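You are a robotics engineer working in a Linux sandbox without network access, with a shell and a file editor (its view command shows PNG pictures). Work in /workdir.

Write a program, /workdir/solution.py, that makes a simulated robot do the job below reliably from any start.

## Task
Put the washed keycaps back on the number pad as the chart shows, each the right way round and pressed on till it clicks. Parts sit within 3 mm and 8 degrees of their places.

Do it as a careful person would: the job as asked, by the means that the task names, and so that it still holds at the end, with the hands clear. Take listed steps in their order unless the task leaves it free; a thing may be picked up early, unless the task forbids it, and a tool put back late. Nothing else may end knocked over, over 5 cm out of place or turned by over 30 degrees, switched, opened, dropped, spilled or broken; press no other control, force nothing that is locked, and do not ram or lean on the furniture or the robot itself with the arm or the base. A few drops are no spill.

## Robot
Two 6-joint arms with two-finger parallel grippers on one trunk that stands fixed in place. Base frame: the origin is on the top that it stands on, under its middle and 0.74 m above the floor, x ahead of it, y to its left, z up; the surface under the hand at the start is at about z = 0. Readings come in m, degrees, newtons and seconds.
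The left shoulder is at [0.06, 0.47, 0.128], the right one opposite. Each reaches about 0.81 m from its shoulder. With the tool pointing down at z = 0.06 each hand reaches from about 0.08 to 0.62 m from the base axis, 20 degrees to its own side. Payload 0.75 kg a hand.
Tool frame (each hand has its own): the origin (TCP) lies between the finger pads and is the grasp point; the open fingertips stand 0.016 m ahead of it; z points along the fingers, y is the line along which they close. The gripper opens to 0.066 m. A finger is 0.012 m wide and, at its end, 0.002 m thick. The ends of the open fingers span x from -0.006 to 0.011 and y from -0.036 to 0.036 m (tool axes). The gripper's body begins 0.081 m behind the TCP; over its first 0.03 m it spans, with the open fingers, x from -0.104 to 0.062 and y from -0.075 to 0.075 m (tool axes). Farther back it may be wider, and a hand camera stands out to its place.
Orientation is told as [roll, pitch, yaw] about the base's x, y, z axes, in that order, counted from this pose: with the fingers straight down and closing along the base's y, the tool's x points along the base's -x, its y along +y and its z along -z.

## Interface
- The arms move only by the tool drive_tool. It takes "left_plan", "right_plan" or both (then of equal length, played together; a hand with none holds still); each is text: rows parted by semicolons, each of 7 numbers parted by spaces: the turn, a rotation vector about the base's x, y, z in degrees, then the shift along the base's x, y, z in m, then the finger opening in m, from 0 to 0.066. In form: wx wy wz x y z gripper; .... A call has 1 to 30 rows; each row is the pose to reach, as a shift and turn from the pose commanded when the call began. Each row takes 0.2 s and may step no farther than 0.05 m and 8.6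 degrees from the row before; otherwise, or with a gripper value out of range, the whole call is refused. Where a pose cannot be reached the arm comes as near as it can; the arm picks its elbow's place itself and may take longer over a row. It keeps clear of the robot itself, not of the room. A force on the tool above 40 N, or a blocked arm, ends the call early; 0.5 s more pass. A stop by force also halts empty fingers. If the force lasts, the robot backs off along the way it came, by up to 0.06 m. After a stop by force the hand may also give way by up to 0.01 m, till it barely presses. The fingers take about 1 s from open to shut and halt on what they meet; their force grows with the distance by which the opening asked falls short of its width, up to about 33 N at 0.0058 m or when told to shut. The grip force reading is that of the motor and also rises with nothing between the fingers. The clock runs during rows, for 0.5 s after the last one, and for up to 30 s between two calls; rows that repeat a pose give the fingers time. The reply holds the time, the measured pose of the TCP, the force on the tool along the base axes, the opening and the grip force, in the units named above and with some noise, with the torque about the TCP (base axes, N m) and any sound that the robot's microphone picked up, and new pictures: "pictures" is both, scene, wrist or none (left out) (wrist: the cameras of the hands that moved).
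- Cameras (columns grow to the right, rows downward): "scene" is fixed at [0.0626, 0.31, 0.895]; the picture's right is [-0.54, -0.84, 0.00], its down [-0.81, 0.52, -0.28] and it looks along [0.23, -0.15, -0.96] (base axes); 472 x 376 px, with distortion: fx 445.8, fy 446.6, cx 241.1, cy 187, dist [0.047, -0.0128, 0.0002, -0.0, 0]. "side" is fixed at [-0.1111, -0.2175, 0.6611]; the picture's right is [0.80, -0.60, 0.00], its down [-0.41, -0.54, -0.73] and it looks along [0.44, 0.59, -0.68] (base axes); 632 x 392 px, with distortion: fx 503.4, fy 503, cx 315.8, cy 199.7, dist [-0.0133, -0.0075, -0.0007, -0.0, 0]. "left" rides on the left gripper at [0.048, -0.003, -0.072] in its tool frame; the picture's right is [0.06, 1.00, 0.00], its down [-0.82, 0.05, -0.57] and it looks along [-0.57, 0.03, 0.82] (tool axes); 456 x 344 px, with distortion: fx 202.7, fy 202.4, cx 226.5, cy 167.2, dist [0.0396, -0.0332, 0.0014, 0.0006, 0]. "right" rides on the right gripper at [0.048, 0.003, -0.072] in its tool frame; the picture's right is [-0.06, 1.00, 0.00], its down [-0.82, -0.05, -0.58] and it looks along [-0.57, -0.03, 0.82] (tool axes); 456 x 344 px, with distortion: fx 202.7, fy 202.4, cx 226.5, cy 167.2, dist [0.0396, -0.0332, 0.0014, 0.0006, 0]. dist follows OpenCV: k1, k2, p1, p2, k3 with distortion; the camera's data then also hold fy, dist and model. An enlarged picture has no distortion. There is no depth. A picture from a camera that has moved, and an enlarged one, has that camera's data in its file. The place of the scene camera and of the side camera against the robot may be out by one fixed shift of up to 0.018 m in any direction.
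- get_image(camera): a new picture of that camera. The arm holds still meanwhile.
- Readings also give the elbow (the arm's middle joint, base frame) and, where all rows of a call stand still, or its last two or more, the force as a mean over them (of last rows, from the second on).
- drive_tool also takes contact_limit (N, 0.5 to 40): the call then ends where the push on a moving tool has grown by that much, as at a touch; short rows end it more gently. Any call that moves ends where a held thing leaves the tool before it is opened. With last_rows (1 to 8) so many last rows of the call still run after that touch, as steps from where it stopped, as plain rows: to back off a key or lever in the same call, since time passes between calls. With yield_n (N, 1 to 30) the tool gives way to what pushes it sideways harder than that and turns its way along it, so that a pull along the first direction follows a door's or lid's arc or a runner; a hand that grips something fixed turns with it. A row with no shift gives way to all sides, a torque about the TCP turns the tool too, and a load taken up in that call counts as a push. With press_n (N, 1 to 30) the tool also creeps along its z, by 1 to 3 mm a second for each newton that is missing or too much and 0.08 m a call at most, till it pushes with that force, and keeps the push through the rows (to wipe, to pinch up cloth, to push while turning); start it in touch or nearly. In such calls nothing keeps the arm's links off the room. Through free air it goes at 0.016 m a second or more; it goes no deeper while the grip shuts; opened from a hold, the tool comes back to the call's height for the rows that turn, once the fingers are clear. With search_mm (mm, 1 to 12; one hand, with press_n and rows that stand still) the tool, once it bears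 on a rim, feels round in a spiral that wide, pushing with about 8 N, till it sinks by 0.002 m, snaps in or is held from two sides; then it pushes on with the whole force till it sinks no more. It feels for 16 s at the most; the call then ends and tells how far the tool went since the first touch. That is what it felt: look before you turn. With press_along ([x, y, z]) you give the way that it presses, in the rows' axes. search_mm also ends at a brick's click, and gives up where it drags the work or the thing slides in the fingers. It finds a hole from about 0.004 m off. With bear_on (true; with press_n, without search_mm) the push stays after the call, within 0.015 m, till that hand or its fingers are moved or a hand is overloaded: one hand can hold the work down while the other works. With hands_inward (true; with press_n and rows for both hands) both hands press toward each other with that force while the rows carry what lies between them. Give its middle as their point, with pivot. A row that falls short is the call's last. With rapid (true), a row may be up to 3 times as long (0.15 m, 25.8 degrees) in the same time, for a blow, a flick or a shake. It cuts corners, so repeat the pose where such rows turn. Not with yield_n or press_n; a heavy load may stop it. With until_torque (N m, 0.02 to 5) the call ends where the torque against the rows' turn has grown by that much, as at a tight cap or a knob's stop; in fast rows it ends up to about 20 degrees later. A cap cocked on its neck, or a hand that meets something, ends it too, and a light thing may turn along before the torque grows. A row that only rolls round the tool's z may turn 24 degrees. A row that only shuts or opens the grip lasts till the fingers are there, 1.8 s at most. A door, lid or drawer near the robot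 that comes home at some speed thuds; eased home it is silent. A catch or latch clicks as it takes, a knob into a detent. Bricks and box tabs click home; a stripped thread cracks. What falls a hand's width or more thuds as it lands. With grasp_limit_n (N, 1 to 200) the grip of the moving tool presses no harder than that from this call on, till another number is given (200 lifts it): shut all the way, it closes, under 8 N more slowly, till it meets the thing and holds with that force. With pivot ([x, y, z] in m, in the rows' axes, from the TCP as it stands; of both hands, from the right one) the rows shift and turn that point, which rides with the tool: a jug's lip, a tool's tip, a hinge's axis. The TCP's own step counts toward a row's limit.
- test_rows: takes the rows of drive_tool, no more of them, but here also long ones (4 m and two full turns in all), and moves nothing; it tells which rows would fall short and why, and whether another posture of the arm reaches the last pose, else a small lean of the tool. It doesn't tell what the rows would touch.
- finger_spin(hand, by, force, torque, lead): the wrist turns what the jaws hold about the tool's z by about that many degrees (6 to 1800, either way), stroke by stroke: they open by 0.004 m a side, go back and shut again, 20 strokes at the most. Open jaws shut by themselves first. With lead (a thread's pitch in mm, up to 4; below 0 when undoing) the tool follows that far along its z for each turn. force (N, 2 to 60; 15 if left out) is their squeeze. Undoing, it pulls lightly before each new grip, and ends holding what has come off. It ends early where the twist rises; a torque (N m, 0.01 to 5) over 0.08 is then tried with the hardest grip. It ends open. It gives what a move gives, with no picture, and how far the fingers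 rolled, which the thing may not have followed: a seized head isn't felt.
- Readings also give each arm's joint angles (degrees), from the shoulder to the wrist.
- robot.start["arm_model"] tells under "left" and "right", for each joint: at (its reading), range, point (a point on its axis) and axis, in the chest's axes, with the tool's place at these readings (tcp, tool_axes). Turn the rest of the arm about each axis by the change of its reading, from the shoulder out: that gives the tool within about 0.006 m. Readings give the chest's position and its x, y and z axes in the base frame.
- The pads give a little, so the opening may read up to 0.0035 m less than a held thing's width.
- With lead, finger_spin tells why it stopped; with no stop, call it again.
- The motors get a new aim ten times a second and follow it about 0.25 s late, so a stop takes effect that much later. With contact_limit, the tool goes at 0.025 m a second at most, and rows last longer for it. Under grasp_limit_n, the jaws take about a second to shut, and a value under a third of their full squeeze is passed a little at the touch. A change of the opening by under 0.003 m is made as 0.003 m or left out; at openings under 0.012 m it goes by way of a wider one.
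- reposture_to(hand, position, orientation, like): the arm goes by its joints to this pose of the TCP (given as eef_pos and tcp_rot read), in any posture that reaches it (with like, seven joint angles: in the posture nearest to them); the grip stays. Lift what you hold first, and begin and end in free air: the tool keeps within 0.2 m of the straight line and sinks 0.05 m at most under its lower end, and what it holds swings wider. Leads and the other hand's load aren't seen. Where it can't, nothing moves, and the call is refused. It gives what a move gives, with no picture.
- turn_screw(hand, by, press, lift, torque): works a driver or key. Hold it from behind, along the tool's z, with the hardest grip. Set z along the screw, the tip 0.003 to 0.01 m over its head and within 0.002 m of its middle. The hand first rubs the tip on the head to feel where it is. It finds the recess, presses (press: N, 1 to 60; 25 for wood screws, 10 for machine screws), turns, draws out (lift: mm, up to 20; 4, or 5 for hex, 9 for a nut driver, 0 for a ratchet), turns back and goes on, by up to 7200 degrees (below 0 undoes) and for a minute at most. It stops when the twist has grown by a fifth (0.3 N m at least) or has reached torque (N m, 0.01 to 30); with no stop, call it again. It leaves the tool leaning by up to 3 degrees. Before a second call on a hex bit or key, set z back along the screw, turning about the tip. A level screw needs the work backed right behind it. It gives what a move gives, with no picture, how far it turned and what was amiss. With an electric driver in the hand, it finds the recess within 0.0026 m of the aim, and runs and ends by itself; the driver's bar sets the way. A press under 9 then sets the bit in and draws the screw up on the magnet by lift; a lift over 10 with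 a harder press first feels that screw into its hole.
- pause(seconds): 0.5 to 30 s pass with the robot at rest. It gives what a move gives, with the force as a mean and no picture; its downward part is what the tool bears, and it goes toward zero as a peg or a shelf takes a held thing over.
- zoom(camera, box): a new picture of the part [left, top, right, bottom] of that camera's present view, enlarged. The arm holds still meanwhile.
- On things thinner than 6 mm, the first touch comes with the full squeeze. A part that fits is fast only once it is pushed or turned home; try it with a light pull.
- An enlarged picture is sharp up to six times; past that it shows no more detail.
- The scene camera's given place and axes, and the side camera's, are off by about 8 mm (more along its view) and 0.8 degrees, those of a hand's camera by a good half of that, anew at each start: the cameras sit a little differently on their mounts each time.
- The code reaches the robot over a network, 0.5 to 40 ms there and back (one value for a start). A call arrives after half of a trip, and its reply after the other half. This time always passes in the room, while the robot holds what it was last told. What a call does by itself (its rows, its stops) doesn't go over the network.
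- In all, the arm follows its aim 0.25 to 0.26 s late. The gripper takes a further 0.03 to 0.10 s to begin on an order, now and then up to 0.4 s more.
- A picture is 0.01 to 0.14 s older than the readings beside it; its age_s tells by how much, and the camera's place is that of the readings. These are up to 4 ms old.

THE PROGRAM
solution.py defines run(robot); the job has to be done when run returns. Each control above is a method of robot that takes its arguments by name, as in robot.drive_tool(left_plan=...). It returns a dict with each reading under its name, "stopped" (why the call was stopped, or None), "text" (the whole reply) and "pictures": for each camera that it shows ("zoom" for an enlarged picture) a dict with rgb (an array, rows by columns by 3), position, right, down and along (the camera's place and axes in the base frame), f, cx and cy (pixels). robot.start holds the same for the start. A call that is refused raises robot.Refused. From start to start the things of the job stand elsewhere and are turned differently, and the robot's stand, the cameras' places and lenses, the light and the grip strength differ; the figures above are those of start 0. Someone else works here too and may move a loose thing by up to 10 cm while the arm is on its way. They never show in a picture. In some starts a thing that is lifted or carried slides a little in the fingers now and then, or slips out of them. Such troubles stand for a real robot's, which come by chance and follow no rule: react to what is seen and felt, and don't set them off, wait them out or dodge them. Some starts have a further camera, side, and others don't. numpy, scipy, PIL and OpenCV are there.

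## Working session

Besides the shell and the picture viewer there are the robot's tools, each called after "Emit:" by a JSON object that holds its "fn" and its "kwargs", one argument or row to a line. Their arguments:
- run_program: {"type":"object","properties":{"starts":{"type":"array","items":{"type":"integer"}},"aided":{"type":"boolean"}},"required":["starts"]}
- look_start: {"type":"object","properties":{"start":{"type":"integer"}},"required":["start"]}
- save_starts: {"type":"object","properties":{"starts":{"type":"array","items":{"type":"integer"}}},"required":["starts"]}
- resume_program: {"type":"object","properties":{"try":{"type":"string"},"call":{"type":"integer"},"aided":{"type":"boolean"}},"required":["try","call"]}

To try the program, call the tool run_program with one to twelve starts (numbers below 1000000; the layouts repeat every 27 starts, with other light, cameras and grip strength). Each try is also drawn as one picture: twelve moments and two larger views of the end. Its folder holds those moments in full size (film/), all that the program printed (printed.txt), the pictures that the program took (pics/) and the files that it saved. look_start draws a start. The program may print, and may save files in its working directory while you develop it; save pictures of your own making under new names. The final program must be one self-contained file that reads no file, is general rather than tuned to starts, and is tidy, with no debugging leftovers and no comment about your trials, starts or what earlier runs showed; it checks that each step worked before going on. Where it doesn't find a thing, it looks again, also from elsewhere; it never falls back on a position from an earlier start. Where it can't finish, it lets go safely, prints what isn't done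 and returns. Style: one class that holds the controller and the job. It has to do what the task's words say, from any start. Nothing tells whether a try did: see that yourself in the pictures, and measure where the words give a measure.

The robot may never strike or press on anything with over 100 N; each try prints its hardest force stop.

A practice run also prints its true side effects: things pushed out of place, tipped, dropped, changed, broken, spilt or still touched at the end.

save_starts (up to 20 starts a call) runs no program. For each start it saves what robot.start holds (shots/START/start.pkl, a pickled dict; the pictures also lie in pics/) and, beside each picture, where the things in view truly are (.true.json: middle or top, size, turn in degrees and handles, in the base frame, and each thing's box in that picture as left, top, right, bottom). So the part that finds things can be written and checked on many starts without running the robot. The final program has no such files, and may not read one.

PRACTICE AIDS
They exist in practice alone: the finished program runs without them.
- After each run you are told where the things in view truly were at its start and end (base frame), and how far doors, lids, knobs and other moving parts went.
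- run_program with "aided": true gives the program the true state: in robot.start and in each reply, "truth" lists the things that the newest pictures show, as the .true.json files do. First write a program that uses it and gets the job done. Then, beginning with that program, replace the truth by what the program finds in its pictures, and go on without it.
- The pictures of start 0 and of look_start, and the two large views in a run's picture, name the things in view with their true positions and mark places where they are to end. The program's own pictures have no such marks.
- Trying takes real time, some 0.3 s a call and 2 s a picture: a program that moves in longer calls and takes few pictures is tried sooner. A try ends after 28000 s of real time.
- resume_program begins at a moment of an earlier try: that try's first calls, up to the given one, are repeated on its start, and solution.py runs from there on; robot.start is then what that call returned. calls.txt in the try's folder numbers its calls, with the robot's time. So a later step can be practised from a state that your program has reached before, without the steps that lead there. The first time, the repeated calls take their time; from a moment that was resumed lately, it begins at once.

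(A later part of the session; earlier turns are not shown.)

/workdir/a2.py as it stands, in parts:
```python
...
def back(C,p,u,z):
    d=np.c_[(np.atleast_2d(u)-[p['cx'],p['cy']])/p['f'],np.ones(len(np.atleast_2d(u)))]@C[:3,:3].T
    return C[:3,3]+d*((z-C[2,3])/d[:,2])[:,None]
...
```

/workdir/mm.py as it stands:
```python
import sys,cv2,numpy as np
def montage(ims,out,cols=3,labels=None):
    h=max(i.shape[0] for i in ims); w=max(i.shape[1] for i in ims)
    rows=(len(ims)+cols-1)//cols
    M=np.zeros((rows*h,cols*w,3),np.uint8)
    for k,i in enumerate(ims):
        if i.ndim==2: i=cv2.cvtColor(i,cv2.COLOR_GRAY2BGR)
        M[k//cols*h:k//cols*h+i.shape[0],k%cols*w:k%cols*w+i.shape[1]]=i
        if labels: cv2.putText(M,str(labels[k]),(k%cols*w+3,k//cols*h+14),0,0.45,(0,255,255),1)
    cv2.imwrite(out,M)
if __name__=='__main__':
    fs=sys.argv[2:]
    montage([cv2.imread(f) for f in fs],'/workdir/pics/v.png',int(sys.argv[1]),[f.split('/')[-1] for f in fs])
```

View /workdir/pics/v.png

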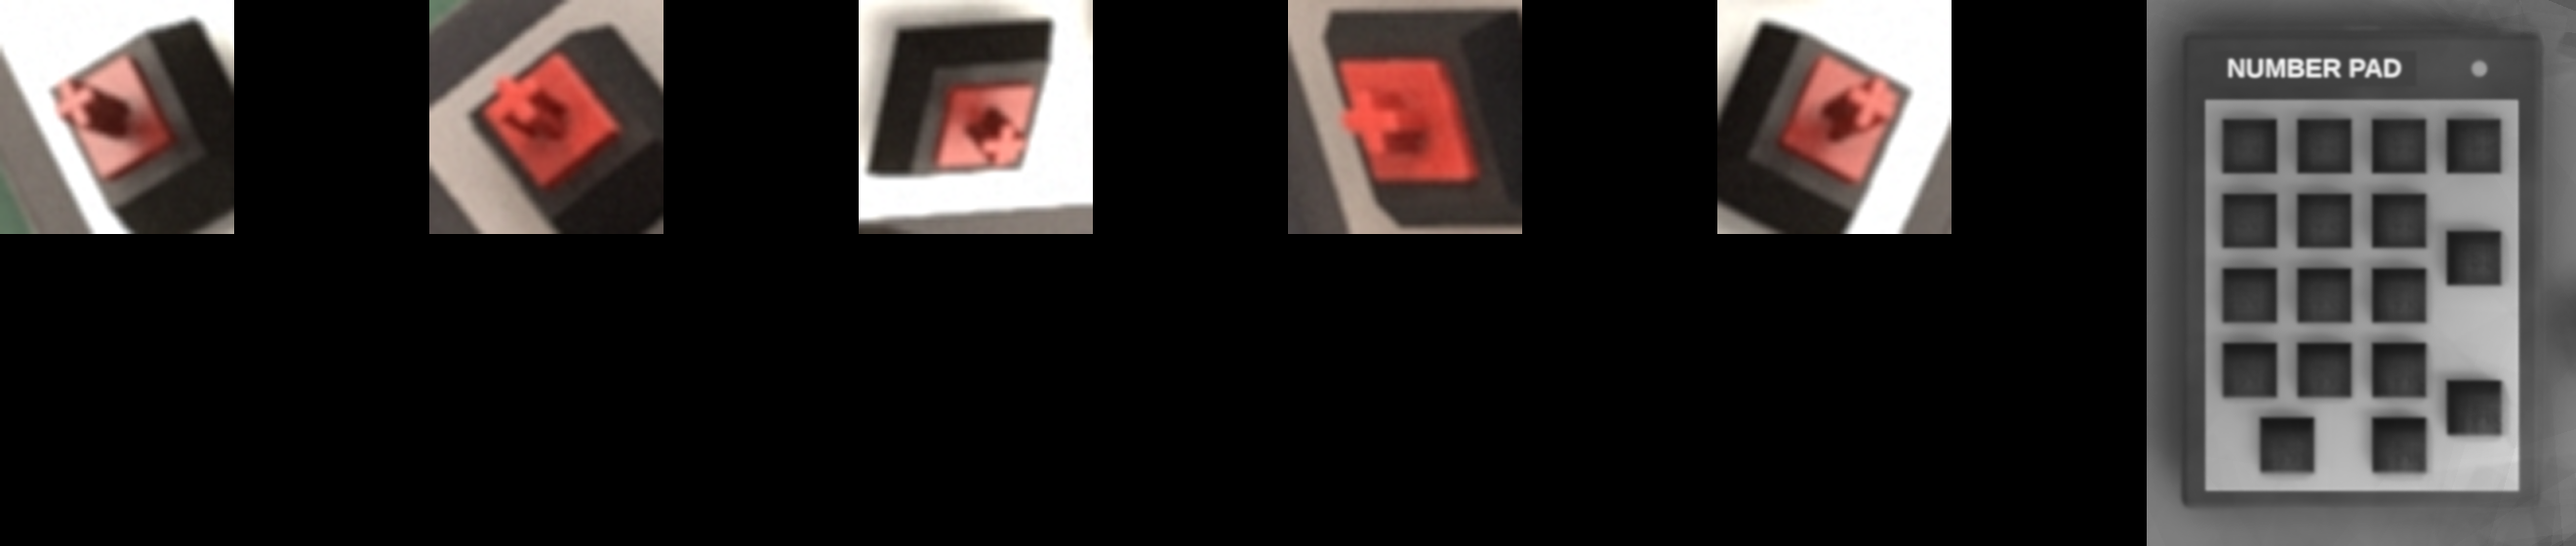

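```bash
mkdir -p /workdir/src && cd /workdir/src && cat > 00_head.py <<'E'
"""Puts the keycaps back on the number pad, with the left arm and its hand camera.

The arm first calibrates itself on the pad's switches. Each cap is then found by its blue bar, read by its legend,
picked up, measured in the fingers, set on its stem, pressed home and checked. Lengths are in m, angles in rad, and a
pose is a 4 x 4 matrix in the base frame. A cap's frame lies in the middle of its top face and the pad's on the table
under the middle of its keys, both with x to the right and y to the back. The hand's frame has the tool's axes and
lies between the very ends of the fingers.
"""
import base64
import itertools
import zlib
from types import SimpleNamespace

import cv2
import numpy as np
from numpy.linalg import inv, norm
from scipy.optimize import least_squares
from scipy.spatial.transform import Rotation

MM = 0.001
DEG = np.pi / 180

# The chart: column and row of each key's middle, and its width and depth, all in key pitches.
CHART = {
    'num': (0, 0, 1, 1), 'slash': (1, 0, 1, 1), 'star': (2, 0, 1, 1), 'minus': (3, 0, 1, 1),
    'seven': (0, 1, 1, 1), 'eight': (1, 1, 1, 1), 'nine': (2, 1, 1, 1), 'plus': (3, 1.5, 1, 2),
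    'four': (0, 2, 1, 1), 'five': (1, 2, 1, 1), 'six': (2, 2, 1, 1),
    'one': (0, 3, 1, 1), 'two': (1, 3, 1, 1), 'three': (2, 3, 1, 1), 'enter': (3, 3.5, 1, 2),
    'zero': (0.5, 4, 2, 1), 'dot': (2, 4, 1, 1),
}
PITCH = 19.05 * MM
CAP_WIDTH = 18 * MM
CAP_HEIGHT = 11.8 * MM
SLIDER_WIDTH = 7.4 * MM     # the red square under a switch's stem
SLIDER_Z = 17.6 * MM
STEM_Z = 21.2 * MM
SITES = {name: np.array([(col - 1.5) * PITCH, (2 - row) * PITCH, 0]) for name, (col, row, _, _) in CHART.items()}
RED_OUTLINE = np.array(
    [[a * SLIDER_WIDTH / 2, b * SLIDER_WIDTH / 2, SLIDER_Z] for a in (-1, 1) for b in (-1, 1)]
    + [[a * u * MM, b * v * MM, STEM_Z] for a in (-1, 1) for b in (-1, 1) for u, v in ((2, 0.6), (0.6, 2))])

JOINTS = [0, 1, 3, 4, 5, 6]     # of the seven readings, those that are real joints
DOWN = np.diag([-1.0, 1, -1, 1])
FINGER_END = 10 * MM            # width of the edge in which a finger ends
E
cat > 10_geom.py <<'E'


def shift(x=0.0, y=0.0, z=0.0):
    pose = np.eye(4)
    pose[:3, 3] = x, y, z
    return pose


def turn(x=0.0, y=0.0, z=0.0):
    pose = np.eye(4)
    pose[:3, :3] = cv2.Rodrigues(np.array([x, y, z], float))[0]
    return pose


def motion(six):
    """A pose from a shift and a rotation vector."""
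    return shift(*six[:3]) @ turn(*six[3:])


def flat(x, y, yaw, z=0.0):
    return shift(x, y, z) @ turn(z=yaw)


def yaw_of(pose):
    return np.arctan2(pose[1, 0], pose[0, 0])


def difference(goal, pose):
    """Shift and rotation vector, in base axes, that take a pose to the goal."""
    return np.r_[goal[:3, 3] - pose[:3, 3], Rotation.from_matrix(goal[:3, :3] @ pose[:3, :3].T).as_rotvec()]


def carry(pose, points):
    return np.asarray(points, float) @ pose[:3, :3].T + pose[:3, 3]


def project(view, points, camera=None):
    """Pixels at which a view shows points; camera stands in for the view's own pose."""
    seen = carry(inv(view.camera if camera is None else camera), points)
    return seen[..., :2] / np.maximum(seen[..., 2:], 1e-3) * view.f + view.centre


def on_level(view, pixels, z):
    """Points at height z that a view shows at these pixels."""
    pixels = np.atleast_2d(pixels)
    rays = np.c_[(pixels - view.centre) / view.f, np.ones(len(pixels))] @ view.camera[:3, :3].T
    return view.camera[:3, 3] + rays * (z - view.camera[2, 3]) / np.minimum(rays[:, 2:], -1e-3)


def rectify(view, image, plane, size, step, fill=0):
    """The image as seen square on to a plane: size (columns, rows) samples round its origin, y upward."""
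    grid = np.array([[step, 0, -step * (size[0] - 1) / 2], [0, -step, step * (size[1] - 1) / 2], [0, 0, 0], [0, 0, 1]])
    lens = np.array([[view.f, 0, view.centre[0], 0], [0, view.f, view.centre[1], 0], [0, 0, 1, 0]])
    return cv2.warpPerspective(image, lens @ inv(view.camera) @ plane @ grid, tuple(size),
                               flags=cv2.INTER_LINEAR | cv2.WARP_INVERSE_MAP, borderValue=fill)


def blur(image, sigma):
    return cv2.GaussianBlur(image, (0, 0), sigma, borderType=cv2.BORDER_REFLECT)


class KeycapFitter:
    """The controller and the job. A step that cannot be done raises RuntimeError."""

    def __init__(self, robot):
        self.robot = robot
        self.reply = robot.start
        self.arms = {side: self.read_arm_model(side) for side in ('left', 'right')}
        self.arm = self.arms['left']
        self.lens = robot.start['pictures']['left']
        axes = np.column_stack([self.lens[key] for key in ('right', 'down', 'along')])
        camera = motion(np.r_[self.lens['position'], Rotation.from_matrix(axes).as_rotvec()])
        self.mount = inv(self.read_tool('left')) @ camera
        self.errors = np.zeros(21)          # joint zeros, base pose, bias of the read orientation, camera pose
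        self.tips = shift(3.5 * MM, 0, 15.6 * MM)
        self.q = self.read_joints()         # where the joints are
        self.aim = self.q.copy()            # where they were last told to be
        self.sag = np.zeros(6)              # aim - q in the middle of each joint's friction band
        self.band = np.full(6, 0.5 * DEG)   # half the width of that band
        self.opening = 0.066
        self.chart_x = 0.46                 # foot of the chart and place of the wall, cautious till the mat is seen
        self.wall_y = 0.555
        self.pad = None
        self.loose = {}                     # pose of each cap that lies on the table
        self.seated = {}                    # pose, on the pad, of each cap that is home
E
cat > 20_arm.py <<'E'

    # ------------------------------------------------------------------ arm model

    def read_arm_model(self, side):
        model = self.robot.start['arm_model'][side]
        chest = np.array(self.robot.start['chest position'])
        axes = np.array(model['axis'])[JOINTS]
        rotation = Rotation.from_matrix(np.transpose(model['tool_axes'])).as_rotvec()
        return SimpleNamespace(zero=np.array(model['at'])[JOINTS] * DEG, limits=np.array(model['range'])[JOINTS] * DEG,
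                               points=np.array(model['point'])[JOINTS] + chest, axes=axes / norm(axes, axis=1)[:, None],
                               tool=motion(np.r_[model['tcp'] + chest, rotation]))

    def read_tool(self, side):
        rotation = Rotation.from_euler('xyz', self.reply[side + '_tcp_rot'], degrees=True).as_rotvec()
        return motion(np.r_[self.reply[side + '_eef_pos'], rotation]) @ DOWN

    def read_joints(self):
        """The joints, worked out from the tool's reading, which is finer than their own."""
        coarse = np.array(self.reply['left_joint angles'])[JOINTS] * DEG
        fine = self.solve(self.tool, self.read_tool('left'), coarse)
        return coarse if fine is None else fine

    def links(self, q, side='left'):
        """How far each link has moved from its place in the arm model."""
        arm, moved = self.arms[side], [np.eye(4)]
        for point, axis, angle in zip(arm.points, arm.axes, q - arm.zero):
            swing = turn(*axis * angle)
            swing[:3, 3] = point - swing[:3, :3] @ point
            moved.append(moved[-1] @ swing)
        return np.array(moved[1:])

    def tool(self, q, side='left'):
        """The tool's pose as the robot reads it."""
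        return self.links(q, side)[-1] @ self.arms[side].tool

    def true_tool(self, q, errors):
        pose = motion(errors[6:12]) @ self.tool(q + errors[:6])
        pose[:3, :3] = turn(*errors[12:15])[:3, :3] @ pose[:3, :3]
        return pose

    def hand(self, q=None):
        return self.true_tool(self.q if q is None else q, self.errors) @ self.tips

    def camera(self, q, errors=None):
        errors = self.errors if errors is None else errors
        return self.true_tool(q, errors) @ self.mount @ motion(errors[15:])

    def jacobian(self, q, point):
        links = self.links(q)
        axes = np.einsum('nij,nj->ni', links[:, :3, :3], self.arm.axes)
        points = np.einsum('nij,nj->ni', links[:, :3, :3], self.arm.points) + links[:, :3, 3]
        return np.vstack([np.cross(axes, point - points).T, axes.T])

    def solve(self, model, goal, q):
        """Joints near q at which model(joints) is the goal, or None."""
        for _ in range(25):
            pose = model(q)
            miss = difference(goal, pose)
            if np.abs(miss).max() < 1e-5:
                return q
            jacobian = self.jacobian(q, pose[:3, 3])
            step = np.linalg.solve(jacobian.T @ jacobian + 1e-6 * np.eye(6), jacobian.T @ miss)
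            q = q + step * min(1, 0.5 / np.abs(step).max())
        return None

    def joints_for(self, hand):
        """Joints for a pose of the hand, or None. The elbow stays bent, as the readings hold only then."""
        reach = hand[:3, 3] - 0.2 * hand[:3, 2] - self.arm.points[1]
        if norm(reach) > 0.6:
            return None
        q = np.array([np.arctan2(reach[1], reach[0]) * self.arm.axes[0, 2], 0, 1.7, 0, 1.44, 0])
        guess = self.hand(q)
        left = inv(guess) @ hand
        roll_sign = np.sign(self.jacobian(q, guess[:3, 3])[3:, 5] @ guess[:3, 2])
        q[5] = roll_sign * np.arctan2(left[1, 0] - left[0, 1], left[0, 0] + left[1, 1])
        q = self.solve(self.hand, hand, q)
        if q is None:
            return None
        q[5] = (q[5] + np.pi) % (2 * np.pi) - np.pi
        inside = np.all(q > self.arm.limits[:, 0] + 5 * DEG) and np.all(q < self.arm.limits[:, 1] - 5 * DEG)
        return q if inside and q[2] > 30 * DEG and q[4] > 15 * DEG else None

    def clearance(self, q):
        """Least distance of the gripper and the elbow from the chart, the wall, the post and the arm's own base."""
        outline = np.array([[x, y, z] for x, half, z in GRIPPER_OUTLINE for y in (-half, 0, half)]) * MM
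        x, y, z = carry(self.true_tool(q, self.errors), outline).T
        shoulder = self.arm.points[1]
        elbow_y = shoulder[1] + (0.3 * np.sin(q[1]) - 0.025) * np.sin(q[0] * self.arm.axes[0, 2])
        return min(np.min((self.chart_x - x) * np.cos(CHART_LEAN) + z * np.sin(CHART_LEAN)),
                   self.wall_y - max(y.max(), elbow_y + 0.045 * abs(np.cos(q[0]))),
                   np.min(np.hypot(np.maximum(x, 0), y) - np.where(z < 0.08, 0.048, 0.036)),
                   np.min(np.hypot(x - shoulder[0], y - shoulder[1]) - 0.075))

    # ------------------------------------------------------------------ motion

    def plan_text(self, start, poses, opening):
        rows = [difference(pose, start) for pose in poses]
        return '; '.join(' '.join(f'{v:.5f}' for v in (*row[3:] / DEG, *row[:3], opening)) for row in rows)

    def send(self, aims):
        """Plays joint aims, one a row. Returns the replies' text."""
        text = ''
        for first in range(0, len(aims), 30):
            rows = aims[first:first + 30]
            plan = self.plan_text(self.tool(self.aim), map(self.tool, rows), self.opening)
            self.reply = self.robot.drive_tool(left_plan=plan)
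            self.q, self.aim = self.read_joints(), rows[-1]
            text += self.reply['text']
            if self.reply['stopped'] or 'out of reach' in self.reply['text']:
                self.aim = self.q + self.sag
                raise RuntimeError('the arm was held up: ' + (self.reply['stopped'] or 'out of reach'))
        return text

    def rows_through(self, corners, stride, side='left'):
        """Joint aims along straight lines between the corners, which start and end gently."""
        rows = []
        for a, b in zip(corners, corners[1:]):
            poses = [self.tool(a + (b - a) * s, side) for s in np.linspace(0, 1, 9)]
            steps = np.array([difference(*pair) for pair in zip(poses[1:], poses)])
            length = 8 * max(norm(steps[:, :3], axis=1).max() / stride, norm(steps[:, 3:], axis=1).max() / (8 * DEG))
            speeds = np.r_[0.5, np.ones(int(length)), 0.5, 0.15]
            rows += [a + (b - a) * s for s in np.cumsum(speeds) / speeds.sum()]
        return rows

    def glide(self, path, stride=0.03, rest=1):
        """Moves the joints through a path, each aimed as far beyond its goal as its friction holds it back."""
        corners, before, lead = [self.aim], self.q, self.aim - self.q - self.sag
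        for goal in path:
            travel = goal - before
            lead = np.where(np.abs(travel) > 0.02 * DEG, np.sign(travel) * self.band,
                            np.clip(lead, -0.7 * self.band, 0.7 * self.band))
            corners.append(goal + self.sag + lead)
            before = goal
        rows = self.rows_through(corners, stride)
        text = self.send(rows + rows[-1:] * rest)
        slid = np.sign(travel) * (self.q - (goal - travel)) > 0.1 * DEG
        short = np.sign(travel) * (goal - self.q) > 0
        telling = (np.abs(travel) > 0.02 * DEG) & (slid | short)
        self.sag = np.clip(self.sag + np.where(telling, goal - self.q, 0), -4 * DEG, 4 * DEG)
        return text

    def reachable(self, path):
        """Whether the robot itself lets the arm go through a path."""
        corners = [self.aim] + [q + self.sag for q in path]
        rows = [a + (b - a) * s for a, b in zip(corners, corners[1:]) for s in np.linspace(0, 1, 30 // len(path) + 1)[1:]]
        plan = self.plan_text(self.tool(self.aim), map(self.tool, rows), self.opening)
        return 'fall short' not in self.robot.test_rows(left_plan=plan)['text']

    def route(self, goal):
        """A free path to the joints: straight, or by way of the open middle of the bench. None if there is none."""
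        def over_bench(q, azimuth=None):
            return np.array([np.clip(q[0], 25 * DEG, 65 * DEG) if azimuth is None else azimuth,
                             -2 * DEG, 113 * DEG, 0, 69 * DEG, q[5]])

        low = min(self.hand()[2, 3], self.hand(goal)[2, 3], TRAVEL_Z) - 4 * MM
        tight = min(self.clearance(self.q), self.clearance(goal), 15 * MM) - 3 * MM
        here, there = over_bench(self.q), over_bench(goal)
        for path in ([goal], [(here + there) / 2, goal], [here, there, goal],
                     [over_bench(self.q, 45 * DEG), over_bench(goal, 45 * DEG), goal]):
            samples = [a + (b - a) * s for a, b in zip([self.q] + path, path) for s in np.linspace(0, 1, 16)]
            room = min(self.clearance(q) for q in samples)
            if room >= tight and min(self.hand(q)[2, 3] for q in samples) >= low and self.reachable(path):
                return path
        return None

    def travel(self, goal):
        path = self.route(goal)
        if path is not None:
            self.glide(path, rest=2)
        return path is not None

    def settle(self, goal, within, tries=6, stride=0.008):
        """Takes the hand straight to a pose nearby and trims its place. Returns what is left of the shift."""
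        hand = self.hand()
        way = difference(goal, hand)
        q = self.solve(self.hand, goal, self.q)
        if q is None:
            raise RuntimeError('a pose is out of reach')
        self.glide([q], stride)
        for _ in range(tries):
            miss = difference(goal, self.hand())
            if np.all(np.abs(miss[:3]) < within) and norm(miss[3:]) < 1 * DEG:
                break
            jacobian = self.jacobian(self.q + self.errors[:6], goal[:3, 3])
            if norm(miss[3:]) < 0.7 * DEG:
                step = np.r_[np.linalg.solve(jacobian[:3, :3], miss[:3]), np.zeros(3)]
            else:
                step = np.linalg.solve(jacobian, miss)
            self.glide([self.q + step], stride, rest=0)
        return difference(goal, self.hand())[:3]

    def set_opening(self, opening, rows=4):
        self.opening = opening
        return self.send([self.aim] * rows)

    def park_right_arm(self):
        """Swings the right arm over to its own side if it stands over the mat."""
        here = self.arms['right'].zero
        if self.reply['right_eef_pos'][1] < -0.35:
            return
        raised = np.array([here[0], 0, 85 * DEG, 0, 95 * DEG, here[5]])
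        rows = self.rows_through([here, raised, raised * [0, 1, 1, 1, 1, 0]], 0.04, 'right')
        for first in range(0, len(rows), 30):
            poses = [self.tool(q, 'right') for q in [here] + rows[first:first + 30]]
            self.reply = self.robot.drive_tool(right_plan=self.plan_text(poses[0], poses[1:], 0.066))
            here = rows[first:first + 30][-1]
        if self.reply['right_eef_pos'][1] > -0.3:
            raise RuntimeError('the right arm did not get out of the way')

    def measure_friction(self):
        """Rocks all joints to and fro to find the band within which each stays where it is."""
        middle, lags = self.aim, []
        for sign in (1, -1):
            rows = self.rows_through([self.aim, middle + sign * 4 * DEG * np.array([1, 1, -1, 1, 1, 1])], 0.01)
            self.send(rows + rows[-1:])
            lags.append(self.aim - self.q)
        self.sag, self.band = (lags[0] + lags[1]) / 2, np.abs(lags[0] - lags[1]) / 2
E
cat > 01_const.py <<'E'
TRAVEL_Z = 0.06                 # fingertips this high carry a cap over everything on the mat
CHART_LEAN = 27 * DEG
# Edges of the gripper in the tool frame: x, half width in y, z (mm).
GRIPPER_OUTLINE = [(11, 20, 10), (-6, 20, 10), (22, 32, -30), (-22, 32, -30), (28, 45, -65), (-30, 45, -65),
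                   (62, 18, -58), (62, 18, -90), (25, 75, -81), (-25, 75, -81), (25, 75, -115), (-25, 75, -115),
                   (-104, 32, -85), (-125, 32, -125), (40, 40, -150), (-60, 40, -150), (40, 45, -220), (-40, 45, -220)]
E
cat > 30_look.py <<'E'

    # ------------------------------------------------------------------ pictures

    def full_view(self, q):
        """What the hand camera would take in at these joints, without the picture."""
        return SimpleNamespace(camera=self.camera(q), f=self.lens['f'], centre=np.array([self.lens['cx'], self.lens['cy']]))

    def snap(self, point=None, span=0.0):
        """An enlarged picture that spans so many metres round a point, or the whole view."""
        size = np.array(self.lens['rgb'].shape[1::-1])
        corner, box = np.zeros(2), size
        if point is not None:
            view = self.full_view(self.q)
            pixels = view.f * span / carry(inv(view.camera), point)[2]
            box = size * np.clip(pixels / size[1], 1 / 6, 1)
            corner = np.clip(project(view, point) - box / 2, 0, size - box)
        reply = self.robot.zoom(camera='left', box=[int(round(v)) for v in (*corner, *corner + box)])
        picture = reply['pictures']['zoom']
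        return SimpleNamespace(rgb=picture['rgb'].astype(np.float32), f=picture['f'], q=self.q.copy(),
                               centre=np.array([picture['cx'], picture['cy']]), camera=self.camera(self.q))

    def viewpoint(self, point, distance, yaw, tilt=10 * DEG, roll=0.0, aside=0.0):
        """Joints at which the camera sees a point from that distance, clear of the fingers; or None."""
        hand = turn(z=yaw) @ turn(y=tilt) @ turn(x=roll) @ DOWN
        camera = hand @ inv(self.hand()) @ self.camera(self.q)
        ray = np.array([aside, -0.46, 1])
        hand[:3, 3] = point - carry(camera, ray / norm(ray) * distance)
        q = self.joints_for(hand) if hand[2, 3] > TRAVEL_Z else None
        return q if q is not None and self.clearance(q) > 15 * MM else None

    def look_at(self, point, distance, span, attempt=0):
        """Brings the camera over a point and takes a picture. Later attempts look from other sides."""
        yaw = yaw_of(self.hand() @ DOWN) + attempt * 100 * DEG
        choices = itertools.product((0, 30, -30, 60, -60, 90, -90, 120, -120, 150, -150, 180), (10, -5, 25, -20, 40))
        for swing, tilt in sorted(choices, key=lambda c: abs(c[0]) + 5 * abs(c[1] - 10)):
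            q = self.viewpoint(point, distance, yaw + swing * DEG, tilt * DEG)
            if q is not None and self.travel(q):
                return self.snap(point, span)
        return None

    # ------------------------------------------------------------------ the pad

    @staticmethod
    def red_spots(view):
        """Middles, in pixels, of the red patches that have the size of a switch's slider."""
        red, green, blue = cv2.split(blur(view.rgb, 0.7))
        excess = red - green - np.abs(green - blue)
        reach = int(view.f * 0.01 / view.camera[2, 3]) * 2 + 1
        peak = cv2.dilate(excess, np.ones((reach, reach), np.uint8))
        mask = (excess > 0.4 * peak) & (excess > 12) & (excess > 0.17 * red)
        spots = []
        for contour in cv2.findContours(mask.astype(np.uint8), cv2.RETR_EXTERNAL, cv2.CHAIN_APPROX_SIMPLE)[0]:
            pixels = contour[:, 0]
            if np.any(pixels.min(0) == 0) or np.any(pixels.max(0) + 1 == mask.shape[::-1]):
                continue
            rim = pixels[:, None] + np.array([[0.4, 0], [-0.4, 0], [0, 0.4], [0, -0.4]])
            hull = cv2.convexHull(rim.reshape(-1, 2).astype(np.float32))[:, 0]
            area = cv2.contourArea((on_level(view, hull, SLIDER_Z)[:, :2] / SLIDER_WIDTH).astype(np.float32))
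            moments = cv2.moments(hull)
            if 0.5 < area < 1.8:
                spots.append([moments['m10'] / moments['m00'], moments['m01'] / moments['m00'], area])
        spots = np.reshape(spots, (-1, 3))
        return spots[spots[:, 2] > 0.8 * np.median(spots[:, 2]), :2] if len(spots) else spots[:, :2]

    @staticmethod
    def stem_bias(view, pad, name):
        """How far the stem, seen aslant, draws a red patch's middle off that of the slider (pixels)."""
        outline = project(view, carry(pad, SITES[name] + RED_OUTLINE))
        moments = cv2.moments(cv2.convexHull(outline.astype(np.float32)))
        middle = project(view, carry(pad, SITES[name] + [0, 0, SLIDER_Z]))
        return np.array([moments['m10'], moments['m01']]) / moments['m00'] - middle

    def match_switches(self, view):
        """Lays the pattern of the bare switches over the red patches. Returns the pad's pose and {key: pixel}."""
        pixels = self.red_spots(view)
        names = [name for name in CHART if name not in self.seated]
        spots = on_level(view, pixels, SLIDER_Z) @ [1, 1j, 0]
        sites = np.reshape([SITES[name] for name in names], (-1, 3)) @ [1, 1j, 0]
        trials = [((b - a) / (t - s), a - s * (b - a) / (t - s))
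                  for a, b in itertools.combinations(spots, 2) if abs(abs(b - a) / PITCH - 1) < 0.2
                  for s, t in itertools.permutations(sites, 2) if abs(t - s) < 1.01 * PITCH]
        if not trials:
            return None, {}
        laid = np.array([sites * spin + origin for spin, origin in trials])
        gaps = np.abs(laid[:, :, None] - spots)
        best = np.exp(-(gaps.min(2) / (4 * MM)) ** 2).sum(1).argmax()
        spin, origin = trials[best]
        pad = flat(origin.real, origin.imag, np.angle(spin))
        return pad, {name: pixels[gap.argmin()] - self.stem_bias(view, pad, name)
                     for name, gap in zip(names, gaps[best]) if gap.min() < 4 * MM}

    # ------------------------------------------------------------------ calibration

    def adjust(self, sightings):
        """Fits the arm's errors and the pad's pose to all views of the switches."""
        spread = np.r_[1 * DEG, 1 * DEG, 1 * DEG, [4 * DEG] * 3, [5 * MM] * 3, [0.3 * DEG] * 3,
                       [0.2 * DEG] * 3, [4 * MM] * 3, [0.5 * DEG] * 3]

        def misses(values):
            errors, pad = values[:-3], flat(*values[-3:])
            parts = [0.3 * errors / spread]
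            for view, found in sightings:
                points = carry(pad, [SITES[name] + [0, 0, SLIDER_Z] for name in found])
                pixels = project(view, points, self.camera(view.q, errors))
                parts.append((pixels - list(found.values())).ravel() * 200 / view.f)
            return np.concatenate(parts)

        fit = least_squares(misses, np.r_[self.errors, self.pad[:2, 3], yaw_of(self.pad)], loss='soft_l1', f_scale=0.5,
                            x_scale=np.r_[spread, 0.01, 0.01, 0.05], max_nfev=20)
        self.errors, self.pad = fit.x[:-3], flat(*fit.x[-3:])
        return np.median(np.abs(fit.fun[len(spread):])) * MM

    def overview(self):
        """Wide pictures of the bench from high up, taken one by one as they are asked for."""
        for azimuth, roll in ((45, 45), (45, 135), (25, -45), (65, 0), (45, -120)):
            if self.travel(np.array([azimuth, -5, 98, 0, 92, roll]) * DEG):
                yield self.snap()

    def find_bare_pad(self, wide_views):
        """Goes to where the wide pictures show the most red specks, until all switches are made out there."""
        places = []
        for view in wide_views:
            spots = on_level(view, self.red_spots(view), SLIDER_Z)
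            for spot in spots:
                near = spots[norm(spots - spot, axis=1) < 0.06]
                places.append((len(near), near.mean(0)))
        places.sort(key=lambda place: -place[0])
        for attempt, (_, place) in enumerate(places[:40:5]):
            view = self.look_at(place, 0.26, 0.17, attempt)
            pad, found = self.match_switches(view) if view else (None, {})
            if len(found) >= len(CHART) - 1:
                self.pad = pad
                return view, found
        raise RuntimeError('the number pad is nowhere to be seen')

    def calibrate(self):
        """Finds the pad, and from many views of it how far the arm and its camera are from their readings."""
        wide_views = list(itertools.islice(self.overview(), 4))
        self.measure_friction()
        sightings = [self.find_bare_pad(wide_views)]
        self.adjust(sightings)
        toward = self.pad[:2, 3] - self.arm.points[1, :2]
        for swing, tilt, roll, aside, distance in CALIBRATION_VIEWS:
            middle = carry(self.pad, [0, 0, SLIDER_Z])
            yaw = np.arctan2(toward[1], toward[0]) + swing * DEG
            for share in (1, 0.5, 0):
                q = self.viewpoint(middle, distance, yaw, (10 + share * tilt) * DEG, share * roll * DEG, share * aside)
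                if q is not None and self.travel(q):
                    view = self.snap(middle, 0.115)
                    pad, found = self.match_switches(view)
                    if len(found) >= 13 and norm(difference(pad, self.pad)[3:]) < 15 * DEG:
                        sightings.append((view, found))
                        residue = self.adjust(sightings)
                    break
        if len(sightings) < 6 or residue > 0.6 * MM:
            raise RuntimeError('the arm could not be calibrated on the pad')
        self.wide_views, self.sightings, self.residue = wide_views, sightings, residue
E
cat >> 01_const.py <<'E'
# Views of the pad: the hand's swing, tilt and roll (degrees), the pad's bearing in the picture, and its distance.
CALIBRATION_VIEWS = [(0, -15, 0, 0, 0.2), (-50, 18, 10, 0.3, 0.17), (-100, -12, -14, 0, 0.25), (-150, 15, 0, -0.35, 0.18),
                     (-140, -15, 12, 0.2, 0.19), (-80, 0, 18, 0, 0.17), (-20, 22, -12, -0.4, 0.28), (20, 0, 0, 0, 0.16),
                     (60, -15, 15, 0.4, 0.24), (110, 20, -10, 0, 0.17), (155, -10, 0, 0.35, 0.2), (140, 15, 15, 0, 0.27),
                     (80, 0, -20, -0.2, 0.18), (10, 22, 8, 0, 0.18)]
E
cat > 99_tail.py <<'E'


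def run(robot):
    KeycapFitter(robot).run()
E
cd ..; cat > build.sh <<'E'
cd /workdir; cat src/*.py > core.py; python3 -c "import core"
E
cat > wrap.py <<'E'
import sys,time,pickle; sys.path.insert(0,'/workdir')
from core import *
import core
np.set_printoptions(suppress=True,linewidth=200,precision=2)
class Spy:
    def __init__(s,r): s.r=r; s.start=r.start; s.Refused=r.Refused; s.log=[('start',{},r.start)]; s.t={}; s.base=set(r.start)
    def __getattr__(s,n):
        def f(**k):
            t=time.time(); x=getattr(s.r,n)(**k); a=s.t.setdefault(n,[0,0]); a[0]+=1; a[1]+=time.time()-t
            s.log.append((n,k,x))
            ex={a:b for a,b in x.items() if a not in s.base and 'allow' not in a and 'mean' not in a and a!='truth'}
            if n not in('zoom','test_rows') and (ex or x['stopped']): print('   #%d'%(len(s.log)-1),x.get('time'),x['stopped'],ex)
            return x
        return f
    def save(s,**k): print(s.t); pickle.dump(dict(log=s.log,**k),open('log.pkl','wb'))
def show(T): d=difference(T,np.eye(4)); return np.r_[d[:3]/MM,d[3:]/DEG]
def state(j): return {k:v for k,v in j.__dict__.items() if k!='robot'}
def truth(j): return {t['name'].replace(' keycap',''):t for t in j.reply.get('truth',[])}
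E
sh build.sh; cat > solution.py <<'E'
import sys; sys.path.insert(0,'/workdir')
from wrap import *
def run(robot):
    r=Spy(robot); j=KeycapFitter(r); TR=truth(j); V=[]
    try:
        j.park_right_arm(); j.calibrate(); e=j.errors
        print('band',j.band/DEG,'sag',j.sag/DEG,'res',j.residue/MM,len(j.sightings),'off',e[:6]/DEG,show(motion(e[6:12])),e[12:15]/DEG,show(motion(e[15:])),'pad',show(j.pad),len(r.log)-1)
        pickle.dump(state(j),open('state.pkl','wb'))
        j.chart_x=.5; j.wall_y=.64
        P={n:np.r_[t['centre'][:2],CAP_HEIGHT] for n,t in TR.items() if n!='number pad'}
        P['zero']=np.array([.406,.042,CAP_HEIGHT]); P['dot']=np.array([.25,.045,CAP_HEIGHT])
        for rnd,(tilt,dy) in enumerate([(10,0),(-5,180),(10,90)]):
          for n,p in sorted(P.items(),key=lambda a:np.arctan2(a[1][1]-.25,a[1][0]-.3)):
            for sw in (0,30,-30,60,-60,90,-90,120,-120):
                q=j.viewpoint(p,.165,(-135+dy+sw)*DEG,tilt*DEG)
                if q is None: q=j.viewpoint(p,.175,(-135+dy+sw)*DEG,-15*DEG)
                if q is not None and j.travel(q):
                    V.append((n,j.snap(p,.06 if n in('zero','dot','plus','enter') else .03))); break
        rng=np.random.default_rng(0)
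        g=j.glide
        for k in range(8):
            H=flat(rng.uniform(.2,.4),rng.uniform(.1,.3),rng.uniform(-2,1),.1)@DOWN
            j.glide=g; j.travel(j.joints_for(H)); print('travel',difference(H,j.hand())[:3]/MM)
            G=shift(z=-.035)@H
            def gl(*a,**k): g(*a,**k); d=difference(G,j.hand()); print('    ',d[:3]/MM,d[3:]/DEG,'sag',j.sag/DEG)
            j.glide=gl; j.settle(G,np.array([.25,.25,.5])*MM)
        del j.glide
    finally: r.save(V=V)
E
```

```text
(no output)
```

Emit:
{"fn": "run_program", "kwargs": {
  "starts": [1],
  "aided": true
}}

```text
start 1: the program ran to its end; ended at 280 s after 269 calls; force stops 0; side effects: none; picture: runs/007_start1/film.png
truly, at the start (base frame, m): number pad middle [0.305, 0.25, 0.011], turned -90.0 degrees; num keycap middle [0.106, 0.35, 0.006], turned 83.0 degrees; slash keycap middle [0.316, 0.352, 0.006], turned -143.0 degrees; star keycap middle [0.267, 0.133, 0.006], turned -124.0 degrees; minus keycap middle [0.169, 0.231, 0.006], turned -86.0 degrees; seven keycap middle [0.184, 0.171, 0.006], turned 46.0 degrees; eight keycap middle [0.199, 0.27, 0.006], turned -110.0 degrees; nine keycap middle [0.144, 0.278, 0.006], turned -114.0 degrees; plus keycap middle [0.449, 0.233, 0.006], turned 57.0 degrees; four keycap middle [0.243, 0.422, 0.006], turned 80.0 degrees; five keycap middle [0.369, 0.083, 0.006], turned 143.0 degrees; six keycap middle [0.321, 0.141, 0.006], turned 97.0 degrees; one keycap middle [0.268, 0.355, 0.006], turned -62.0 degrees; two keycap middle [0.096, 0.138, 0.006], turned -164.0 degrees; three keycap middle [0.284, 0.177, 0.006], turned 12.0 degrees; enter keycap middle [0.409, 0.33, 0.006], turned -161.0 degrees
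truly, at the end (base frame, m): number pad middle [0.305, 0.25, 0.011], turned -90.0 degrees; num keycap middle [0.106, 0.35, 0.006], turned 83.0 degrees; slash keycap middle [0.316, 0.352, 0.006], turned -143.0 degrees; star keycap middle [0.267, 0.133, 0.006], turned -124.0 degrees; minus keycap middle [0.169, 0.231, 0.006], turned -86.0 degrees; seven keycap middle [0.184, 0.171, 0.006], turned 46.0 degrees; eight keycap middle [0.199, 0.27, 0.006], turned -110.0 degrees; nine keycap middle [0.144, 0.278, 0.006], turned -114.0 degrees; plus keycap middle [0.449, 0.233, 0.006], turned 57.0 degrees; four keycap middle [0.243, 0.422, 0.006], turned 80.0 degrees; five keycap middle [0.369, 0.083, 0.006], turned 143.0 degrees; six keycap middle [0.321, 0.141, 0.006], turned 97.0 degrees; one keycap middle [0.268, 0.355, 0.006], turned -62.0 degrees; two keycap middle [0.096, 0.138, 0.006], turned -164.0 degrees; three keycap middle [0.284, 0.177, 0.006], turned 12.0 degrees; enter keycap middle [0.409, 0.33, 0.006], turned -161.0 degrees
2] [0.17 0.51 0.07] sag [-0.14 -0.19 -0.56  0.37  0.8  -0.49]
     [ 2.37 -2.76  4.15] [-0.81 -0.48  0.35] sag [-0.09 -0.33 -1.15  0.37  0.8  -0.49]
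     [-0.8   2.33 -2.87] [0.15 0.19 0.26] sag [-0.22 -0.46 -0.37  0.41  0.37 -0.38]
     [ 1.79 -0.59  2.55] [-0.3  -0.45  0.15] sag [-0.25 -0.46 -0.88  0.41  0.37 -0.38]
     [-0.37  0.31 -0.67] [-0.07 -0.17 -0.04] sag [-0.27 -0.56 -0.57  0.41  0.37 -0.38]
     [ 0.77 -1.08  2.65] [-0.33 -0.35  0.05] sag [-0.27 -0.56 -1.04  0.41  0.37 -0.38]
travel [-1.29  0.56 -6.86]
     [0.82 0.42 1.57] [ 0.34 -0.24  0.07] sag [-0.02  0.3  -0.8  -0.05  0.27 -0.36]
     [ 0.34 -0.69  0.65] [ 0.24 -0.21  0.06] sag [-0.04  0.09 -0.73 -0.05  0.27 -0.36]
     [-1.    0.95 -2.44] [0.46 0.14 0.27] sag [-0.11  0.27 -0.37 -0.05  0.27 -0.36]
     [ 1.58 -1.56  1.62] [-0.15 -0.53  0.74] sag [-0.08  0.26 -0.72 -0.05  0.27 -0.36]
     [-1.95 -0.32 -0.94] [-0.06  0.21  0.14] sag [ 0.12  0.21 -0.47  0.18  0.15 -0.13]
     [ 1.75 -1.1   2.25] [-0.37 -0.12  0.63] sag [ 0.02  0.21 -0.93  0.18  0.15 -0.13]
     [-0.59  2.03 -2.33] [ 0.16 -0.07  0.15] sag [-0.05  0.15 -0.35 -0.   -0.29  0.03]
travel [-0.97  0.1   3.58]
     [ 0.29 -1.68 -1.67] [ 0.16 -0.4  -0.07] sag [ 0.71 -0.17 -0.35 -0.93 -0.55  0.99]
     [0.58 1.19 0.98] [-0.11 -0.23  0.53] sag [ 0.34 -0.31 -0.38 -0.93 -0.55  0.99]
     [ 0.43 -0.04  0.75] [-0.24 -0.28  0.23] sag [ 0.27 -0.5  -0.29 -0.93 -0.55  0.99]
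     [-1.68  1.13 -2.02] [ 0.26 -0.02  0.11] sag [ 0.43 -0.37 -0.02 -0.93 -0.55  0.99]
     [ 0.99 -2.    2.06] [-0.14 -0.31  0.03] sag [ 0.49 -0.24 -0.65 -0.93 -0.55  0.99]
     [-2.26  2.5  -2.23] [0.53 0.23 0.  ] sag [ 0.52 -0.34 -0.04 -0.93 -0.55  0.99]
     [ 1.59 -1.52  2.69] [-0.09 -0.1  -0.07] sag [ 0.4  -0.34 -0.62 -0.93 -0.55  0.99]
travel [-0.78  1.25 -2.57]
     [-1.44  0.42  0.86] [0.15 0.6  0.02] sag [-0.42  0.23 -0.86  0.54  0.49 -0.54]
     [ 0.31 -0.18 -0.77] [ 0.15  0.41 -0.08] sag [-0.33  0.19 -0.65  0.54  0.49 -0.54]
     [ 0.05 -0.63 -0.02] [-0.05  0.3   0.01] sag [-0.33  0.24 -0.7   0.54  0.49 -0.54]
     [-0.25  0.23 -0.41] [-0.25 -0.   -0.1 ] sag [-0.22 -0.01 -0.34  0.54  0.49 -0.54]
     [ 1.99 -2.57  1.73] [-0.85 -0.3  -0.12] sag [-0.22  0.01 -0.74  0.54  0.49 -0.54]
     [ 0.36  0.94 -2.18] [ 0.07 -0.22  0.1 ] sag [-0.22  0.07 -0.34  0.28 -0.06 -0.32]
     [-0.14  1.38 -0.51] [ 0.07 -0.42 -0.3 ] sag [-0.25  0.14 -0.34  0.28 -0.06 -0.32]
{'test_rows': [73, 15.61475419998169], 'drive_tool': [131, 214.37124967575073], 'zoom': [65, 54.45730686187744]}
```

```bash
cd /workdir; R=$(ls -d runs/* | tail -1); cat $R/printed.txt
```

```text
band [0.08 0.53 0.44 0.22 0.17 0.11] sag [ 0.11 -0.33 -0.51 -0.15  0.28 -0.04] res 0.07423038830709841 13 off [ 0.01  0.13  0.17 -0.48  3.21 -3.65] [-0.    0.   -4.95 -0.03 -0.28  0.  ] [ 0.17  0.   -0.1 ] [-1.   -0.79 -2.4  -0.17 -0.05  0.04] pad [287.05 251.34   0.     0.     0.   -89.78] 53
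travel [1.03 0.81 3.87]
     [ 0.91 -0.36  1.92] [ 0.07 -0.49  0.08] sag [ 0.23 -0.68 -0.14 -0.97 -0.49  0.98]
     [-2.33  0.01 -0.22] [ 0.03  0.27 -0.25] sag [ 0.17 -0.84  0.14 -0.97 -0.49  0.98]
     [-0.21 -2.91  2.19] [-0.31  0.15 -0.24] sag [ 0.38 -0.77 -0.42 -0.97 -0.49  0.98]
     [-0.97  1.31 -1.45] [ 0.18  0.56 -0.26] sag [ 0.37 -0.81 -0.06 -0.97 -0.49  0.98]
     [ 1.03 -0.51  1.16] [-0.16  0.44 -0.25] sag [ 0.37 -0.81 -0.41 -0.97 -0.49  0.98]
     [-0.53  1.54 -2.6 ] [ 0.32  0.74 -0.37] sag [ 0.33 -0.66 -0.09 -0.97 -0.49  0.98]
     [-0.1   0.61 -1.88] [ 0.14  0.35 -0.16] sag [ 0.19 -0.39 -0.11 -0.76 -0.41  0.61]
travel [-0.14 -0.73 -2.03]
     [-0.95 -1.2   0.95] [-0.29  0.18 -0.02] sag [-0.62 -0.22 -0.04  0.86 -0.76 -1.16]
     [-0.41  1.   -0.54] [0.21 0.37 0.58] sag [-0.57 -0.14 -0.04  0.86 -0.76 -1.16]
     [-0.35  1.11 -0.08] [0.14 0.18 0.18] sag [-0.71 -0.19 -0.04  0.94 -0.57 -1.15]
     [ 0.41 -0.32  0.28] [0.   0.03 0.18] sag [-0.71 -0.25 -0.03  0.94 -0.57 -1.15]
     [-0.29  0.01 -0.2 ] [0.07 0.1  0.18] sag [-0.71 -0.24  0.    0.94 -0.57 -1.15]
     [ 1.05 -0.32  1.06] [ 0.   -0.11  0.08] sag [-0.71 -0.24 -0.19  0.94 -0.57 -1.15]
     [-1.23 -0.25 -1.46] [ 0.36  0.1  -0.23] sag [-0.42 -0.06 -0.05  0.94 -0.57 -1.15]
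travel [ 0.18 -0.75  2.86]
     [0.09 0.12 0.61] [ 0.22 -0.13  0.01] sag [ 0.15 -0.14 -0.67  0.02  0.23  0.27]
     [-0.12 -0.41  0.6 ] [ 0.12 -0.1   0.01] sag [ 0.15 -0.25 -0.66  0.02  0.23  0.27]
     [ 0.86 -0.38  0.47] [-0.01 -0.15 -0.  ] sag [ 0.07 -0.29 -0.66  0.02  0.23  0.27]
     [0.45 0.26 0.1 ] [ 0.12 -0.09  0.  ] sag [ 0.02 -0.26 -0.72  0.02  0.23  0.27]
     [ 0.22  0.38 -0.17] [ 0.13  0.03 -0.39] sag [-0.09 -0.26 -0.75  0.02  0.23  0.27]
     [-0.73  1.33 -0.21] [ 0.28  0.19 -0.39] sag [-0.17 -0.26 -0.75  0.02  0.23  0.27]
     [ 0.52 -0.16 -0.73] [ 0.25  0.1  -0.59] sag [-0.18 -0.11 -0.79  0.02  0.23  0.27]
travel [-1.72 -1.07 -0.96]
     [ 1.16 -0.65  0.48] [ 0.01 -0.25 -0.18] sag [ 0.4  -0.58 -0.05 -0.6  -0.88  0.36]
     [-1.64  1.19 -0.06] [0.14 0.02 0.32] sag [ 0.4  -0.83  0.31 -0.6  -0.88  0.36]
     [ 1.17 -0.49  2.63] [-0.13 -0.42  0.33] sag [ 0.4  -1.07  0.1  -0.6  -0.88  0.36]
     [-0.39  0.66 -0.91] [0.32 0.15 0.61] sag [ 0.39 -0.93  0.1  -0.6  -0.88  0.36]
     [-0.83  0.43 -1.3 ] [0.25 0.29 0.51] sag [ 0.43 -0.74  0.1  -0.66 -0.7   0.94]
     [ 1.59 -0.96  0.59] [-0.02 -0.14  0.52] sag [ 0.43 -0.64 -0.16 -0.66 -0.7   0.94]
     [-0.71  1.15 -0.85] [0.07 0.15 0.41] sag [ 0.43 -0.72  0.12 -0.66 -0.7   0.94]
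travel [1.91 0.71 1.54]
     [-0.12 -0.61  0.8 ] [-0.08  0.26 -0.23] sag [-0.19 -0.08 -1.35  0.37  0.8  -0.49]
     [-1.89  1.35 -3.12] [0.17 0.51 0.07] sag [-0.14 -0.19 -0.56  0.37  0.8  -0.49]
     [ 2.37 -2.76  4.15] [-0.81 -0.48  0.35] sag [-0.09 -0.33 -1.15  0.37  0.8  -0.49]
     [-0.8   2.33 -2.87] [0.15 0.19 0.26] sag [-0.22 -0.46 -0.37  0.41  0.37 -0.38]
     [ 1.79 -0.59  2.55] [-0.3  -0.45  0.15] sag [-0.25 -0.46 -0.88  0.41  0.37 -0.38]
     [-0.37  0.31 -0.67] [-0.07 -0.17 -0.04] sag [-0.27 -0.56 -0.57  0.41  0.37 -0.38]
     [ 0.77 -1.08  2.65] [-0.33 -0.35  0.05] sag [-0.27 -0.56 -1.04  0.41  0.37 -0.38]
travel [-1.29  0.56 -6.86]
     [0.82 0.42 1.57] [ 0.34 -0.24  0.07] sag [-0.02  0.3  -0.8  -0.05  0.27 -0.36]
     [ 0.34 -0.69  0.65] [ 0.24 -0.21  0.06] sag [-0.04  0.09 -0.73 -0.05  0.27 -0.36]
     [-1.    0.95 -2.44] [0.46 0.14 0.27] sag [-0.11  0.27 -0.37 -0.05  0.27 -0.36]
     [ 1.58 -1.56  1.62] [-0.15 -0.53  0.74] sag [-0.08  0.26 -0.72 -0.05  0.27 -0.36]
     [-1.95 -0.32 -0.94] [-0.06  0.21  0.14] sag [ 0.12  0.21 -0.47  0.18  0.15 -0.13]
     [ 1.75 -1.1   2.25] [-0.37 -0.12  0.63] sag [ 0.02  0.21 -0.93  0.18  0.15 -0.13]
     [-0.59  2.03 -2.33] [ 0.16 -0.07  0.15] sag [-0.05  0.15 -0.35 -0.   -0.29  0.03]
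travel [-0.97  0.1   3.58]
     [ 0.29 -1.68 -1.67] [ 0.16 -0.4  -0.07] sag [ 0.71 -0.17 -0.35 -0.93 -0.55  0.99]
     [0.58 1.19 0.98] [-0.11 -0.23  0.53] sag [ 0.34 -0.31 -0.38 -0.93 -0.55  0.99]
     [ 0.43 -0.04  0.75] [-0.24 -0.28  0.23] sag [ 0.27 -0.5  -0.29 -0.93 -0.55  0.99]
     [-1.68  1.13 -2.02] [ 0.26 -0.02  0.11] sag [ 0.43 -0.37 -0.02 -0.93 -0.55  0.99]
     [ 0.99 -2.    2.06] [-0.14 -0.31  0.03] sag [ 0.49 -0.24 -0.65 -0.93 -0.55  0.99]
     [-2.26  2.5  -2.23] [0.53 0.23 0.  ] sag [ 0.52 -0.34 -0.04 -0.93 -0.55  0.99]
     [ 1.59 -1.52  2.69] [-0.09 -0.1  -0.07] sag [ 0.4  -0.34 -0.62 -0.93 -0.55  0.99]
travel [-0.78  1.25 -2.57]
     [-1.44  0.42  0.86] [0.15 0.6  0.02] sag [-0.42  0.23 -0.86  0.54  0.49 -0.54]
     [ 0.31 -0.18 -0.77] [ 0.15  0.41 -0.08] sag [-0.33  0.19 -0.65  0.54  0.49 -0.54]
     [ 0.05 -0.63 -0.02] [-0.05  0.3   0.01] sag [-0.33  0.24 -0.7   0.54  0.49 -0.54]
     [-0.25  0.23 -0.41] [-0.25 -0.   -0.1 ] sag [-0.22 -0.01 -0.34  0.54  0.49 -0.54]
     [ 1.99 -2.57  1.73] [-0.85 -0.3  -0.12] sag [-0.22  0.01 -0.74  0.54  0.49 -0.54]
     [ 0.36  0.94 -2.18] [ 0.07 -0.22  0.1 ] sag [-0.22  0.07 -0.34  0.28 -0.06 -0.32]
     [-0.14  1.38 -0.51] [ 0.07 -0.42 -0.3 ] sag [-0.25  0.14 -0.34  0.28 -0.06 -0.32]
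{'test_rows': [73, 15.61475419998169], 'drive_tool': [131, 214.37124967575073], 'zoom': [65, 54.45730686187744]}
```

```bash
cd /workdir; cat > off.py <<'E'
from wrap import *
from mm import montage
class Fake:
    class Refused(Exception): pass
    def __init__(s,st): s.start=st
def load(run):
    import glob
    d=glob.glob(f'/workdir/runs/{int(run):03d}_*')[0]; D=pickle.load(open(d+'/log.pkl','rb')); j=KeycapFitter(Fake(D['log'][0][2]))
    try: j.__dict__.update(pickle.load(open(d+'/state.pkl','rb')))
    except FileNotFoundError: pass
    return j,D
def bgr(a): return np.clip(a,0,255).astype(np.uint8)[:,:,::-1].copy()
E
cat > solution.py <<'E'
import sys; sys.path.insert(0,'/workdir')
from wrap import *
def run(robot):
    r=Spy(robot); j=KeycapFitter(r); out=[]
    j.park_right_arm()
    j.travel(j.joints_for(flat(.3,.2,0,.08)@DOWN)); a0=j.aim.copy()
    def go(a,n=1): j.send([a]*n); out.append((j.reply['time'],j.aim-a0,j.q-a0,j.reply['left_ft_force']))
    for k in [0,1,2,4]:
        e=np.eye(6)[k]*DEG
        for s in [1.5,1.7,1.7,1.4,1.1,.8,.5,.2,-.1,-.4,-.4,-.1,.2,.5,.8,0]: go(a0+e*s)
    r.save(out=out)
E
cat > a12.py <<'E'
from off import *
O=[load(r)[1]['out'] for r in sys.argv[1:]]
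for b,k in enumerate([0,1,2,4]):
    print('joint',k,'aim',np.array([o[1][k]/DEG for o in O[0][b*16:b*16+16]]))
    for out in O:
        print('          q',np.array([o[2][k]/DEG for o in out[b*16:b*16+16]]),'others ptp',np.ptp([o[2]/DEG for o in out[b*16:b*16+16]],axis=0))
E
```

```text
(no output)
```

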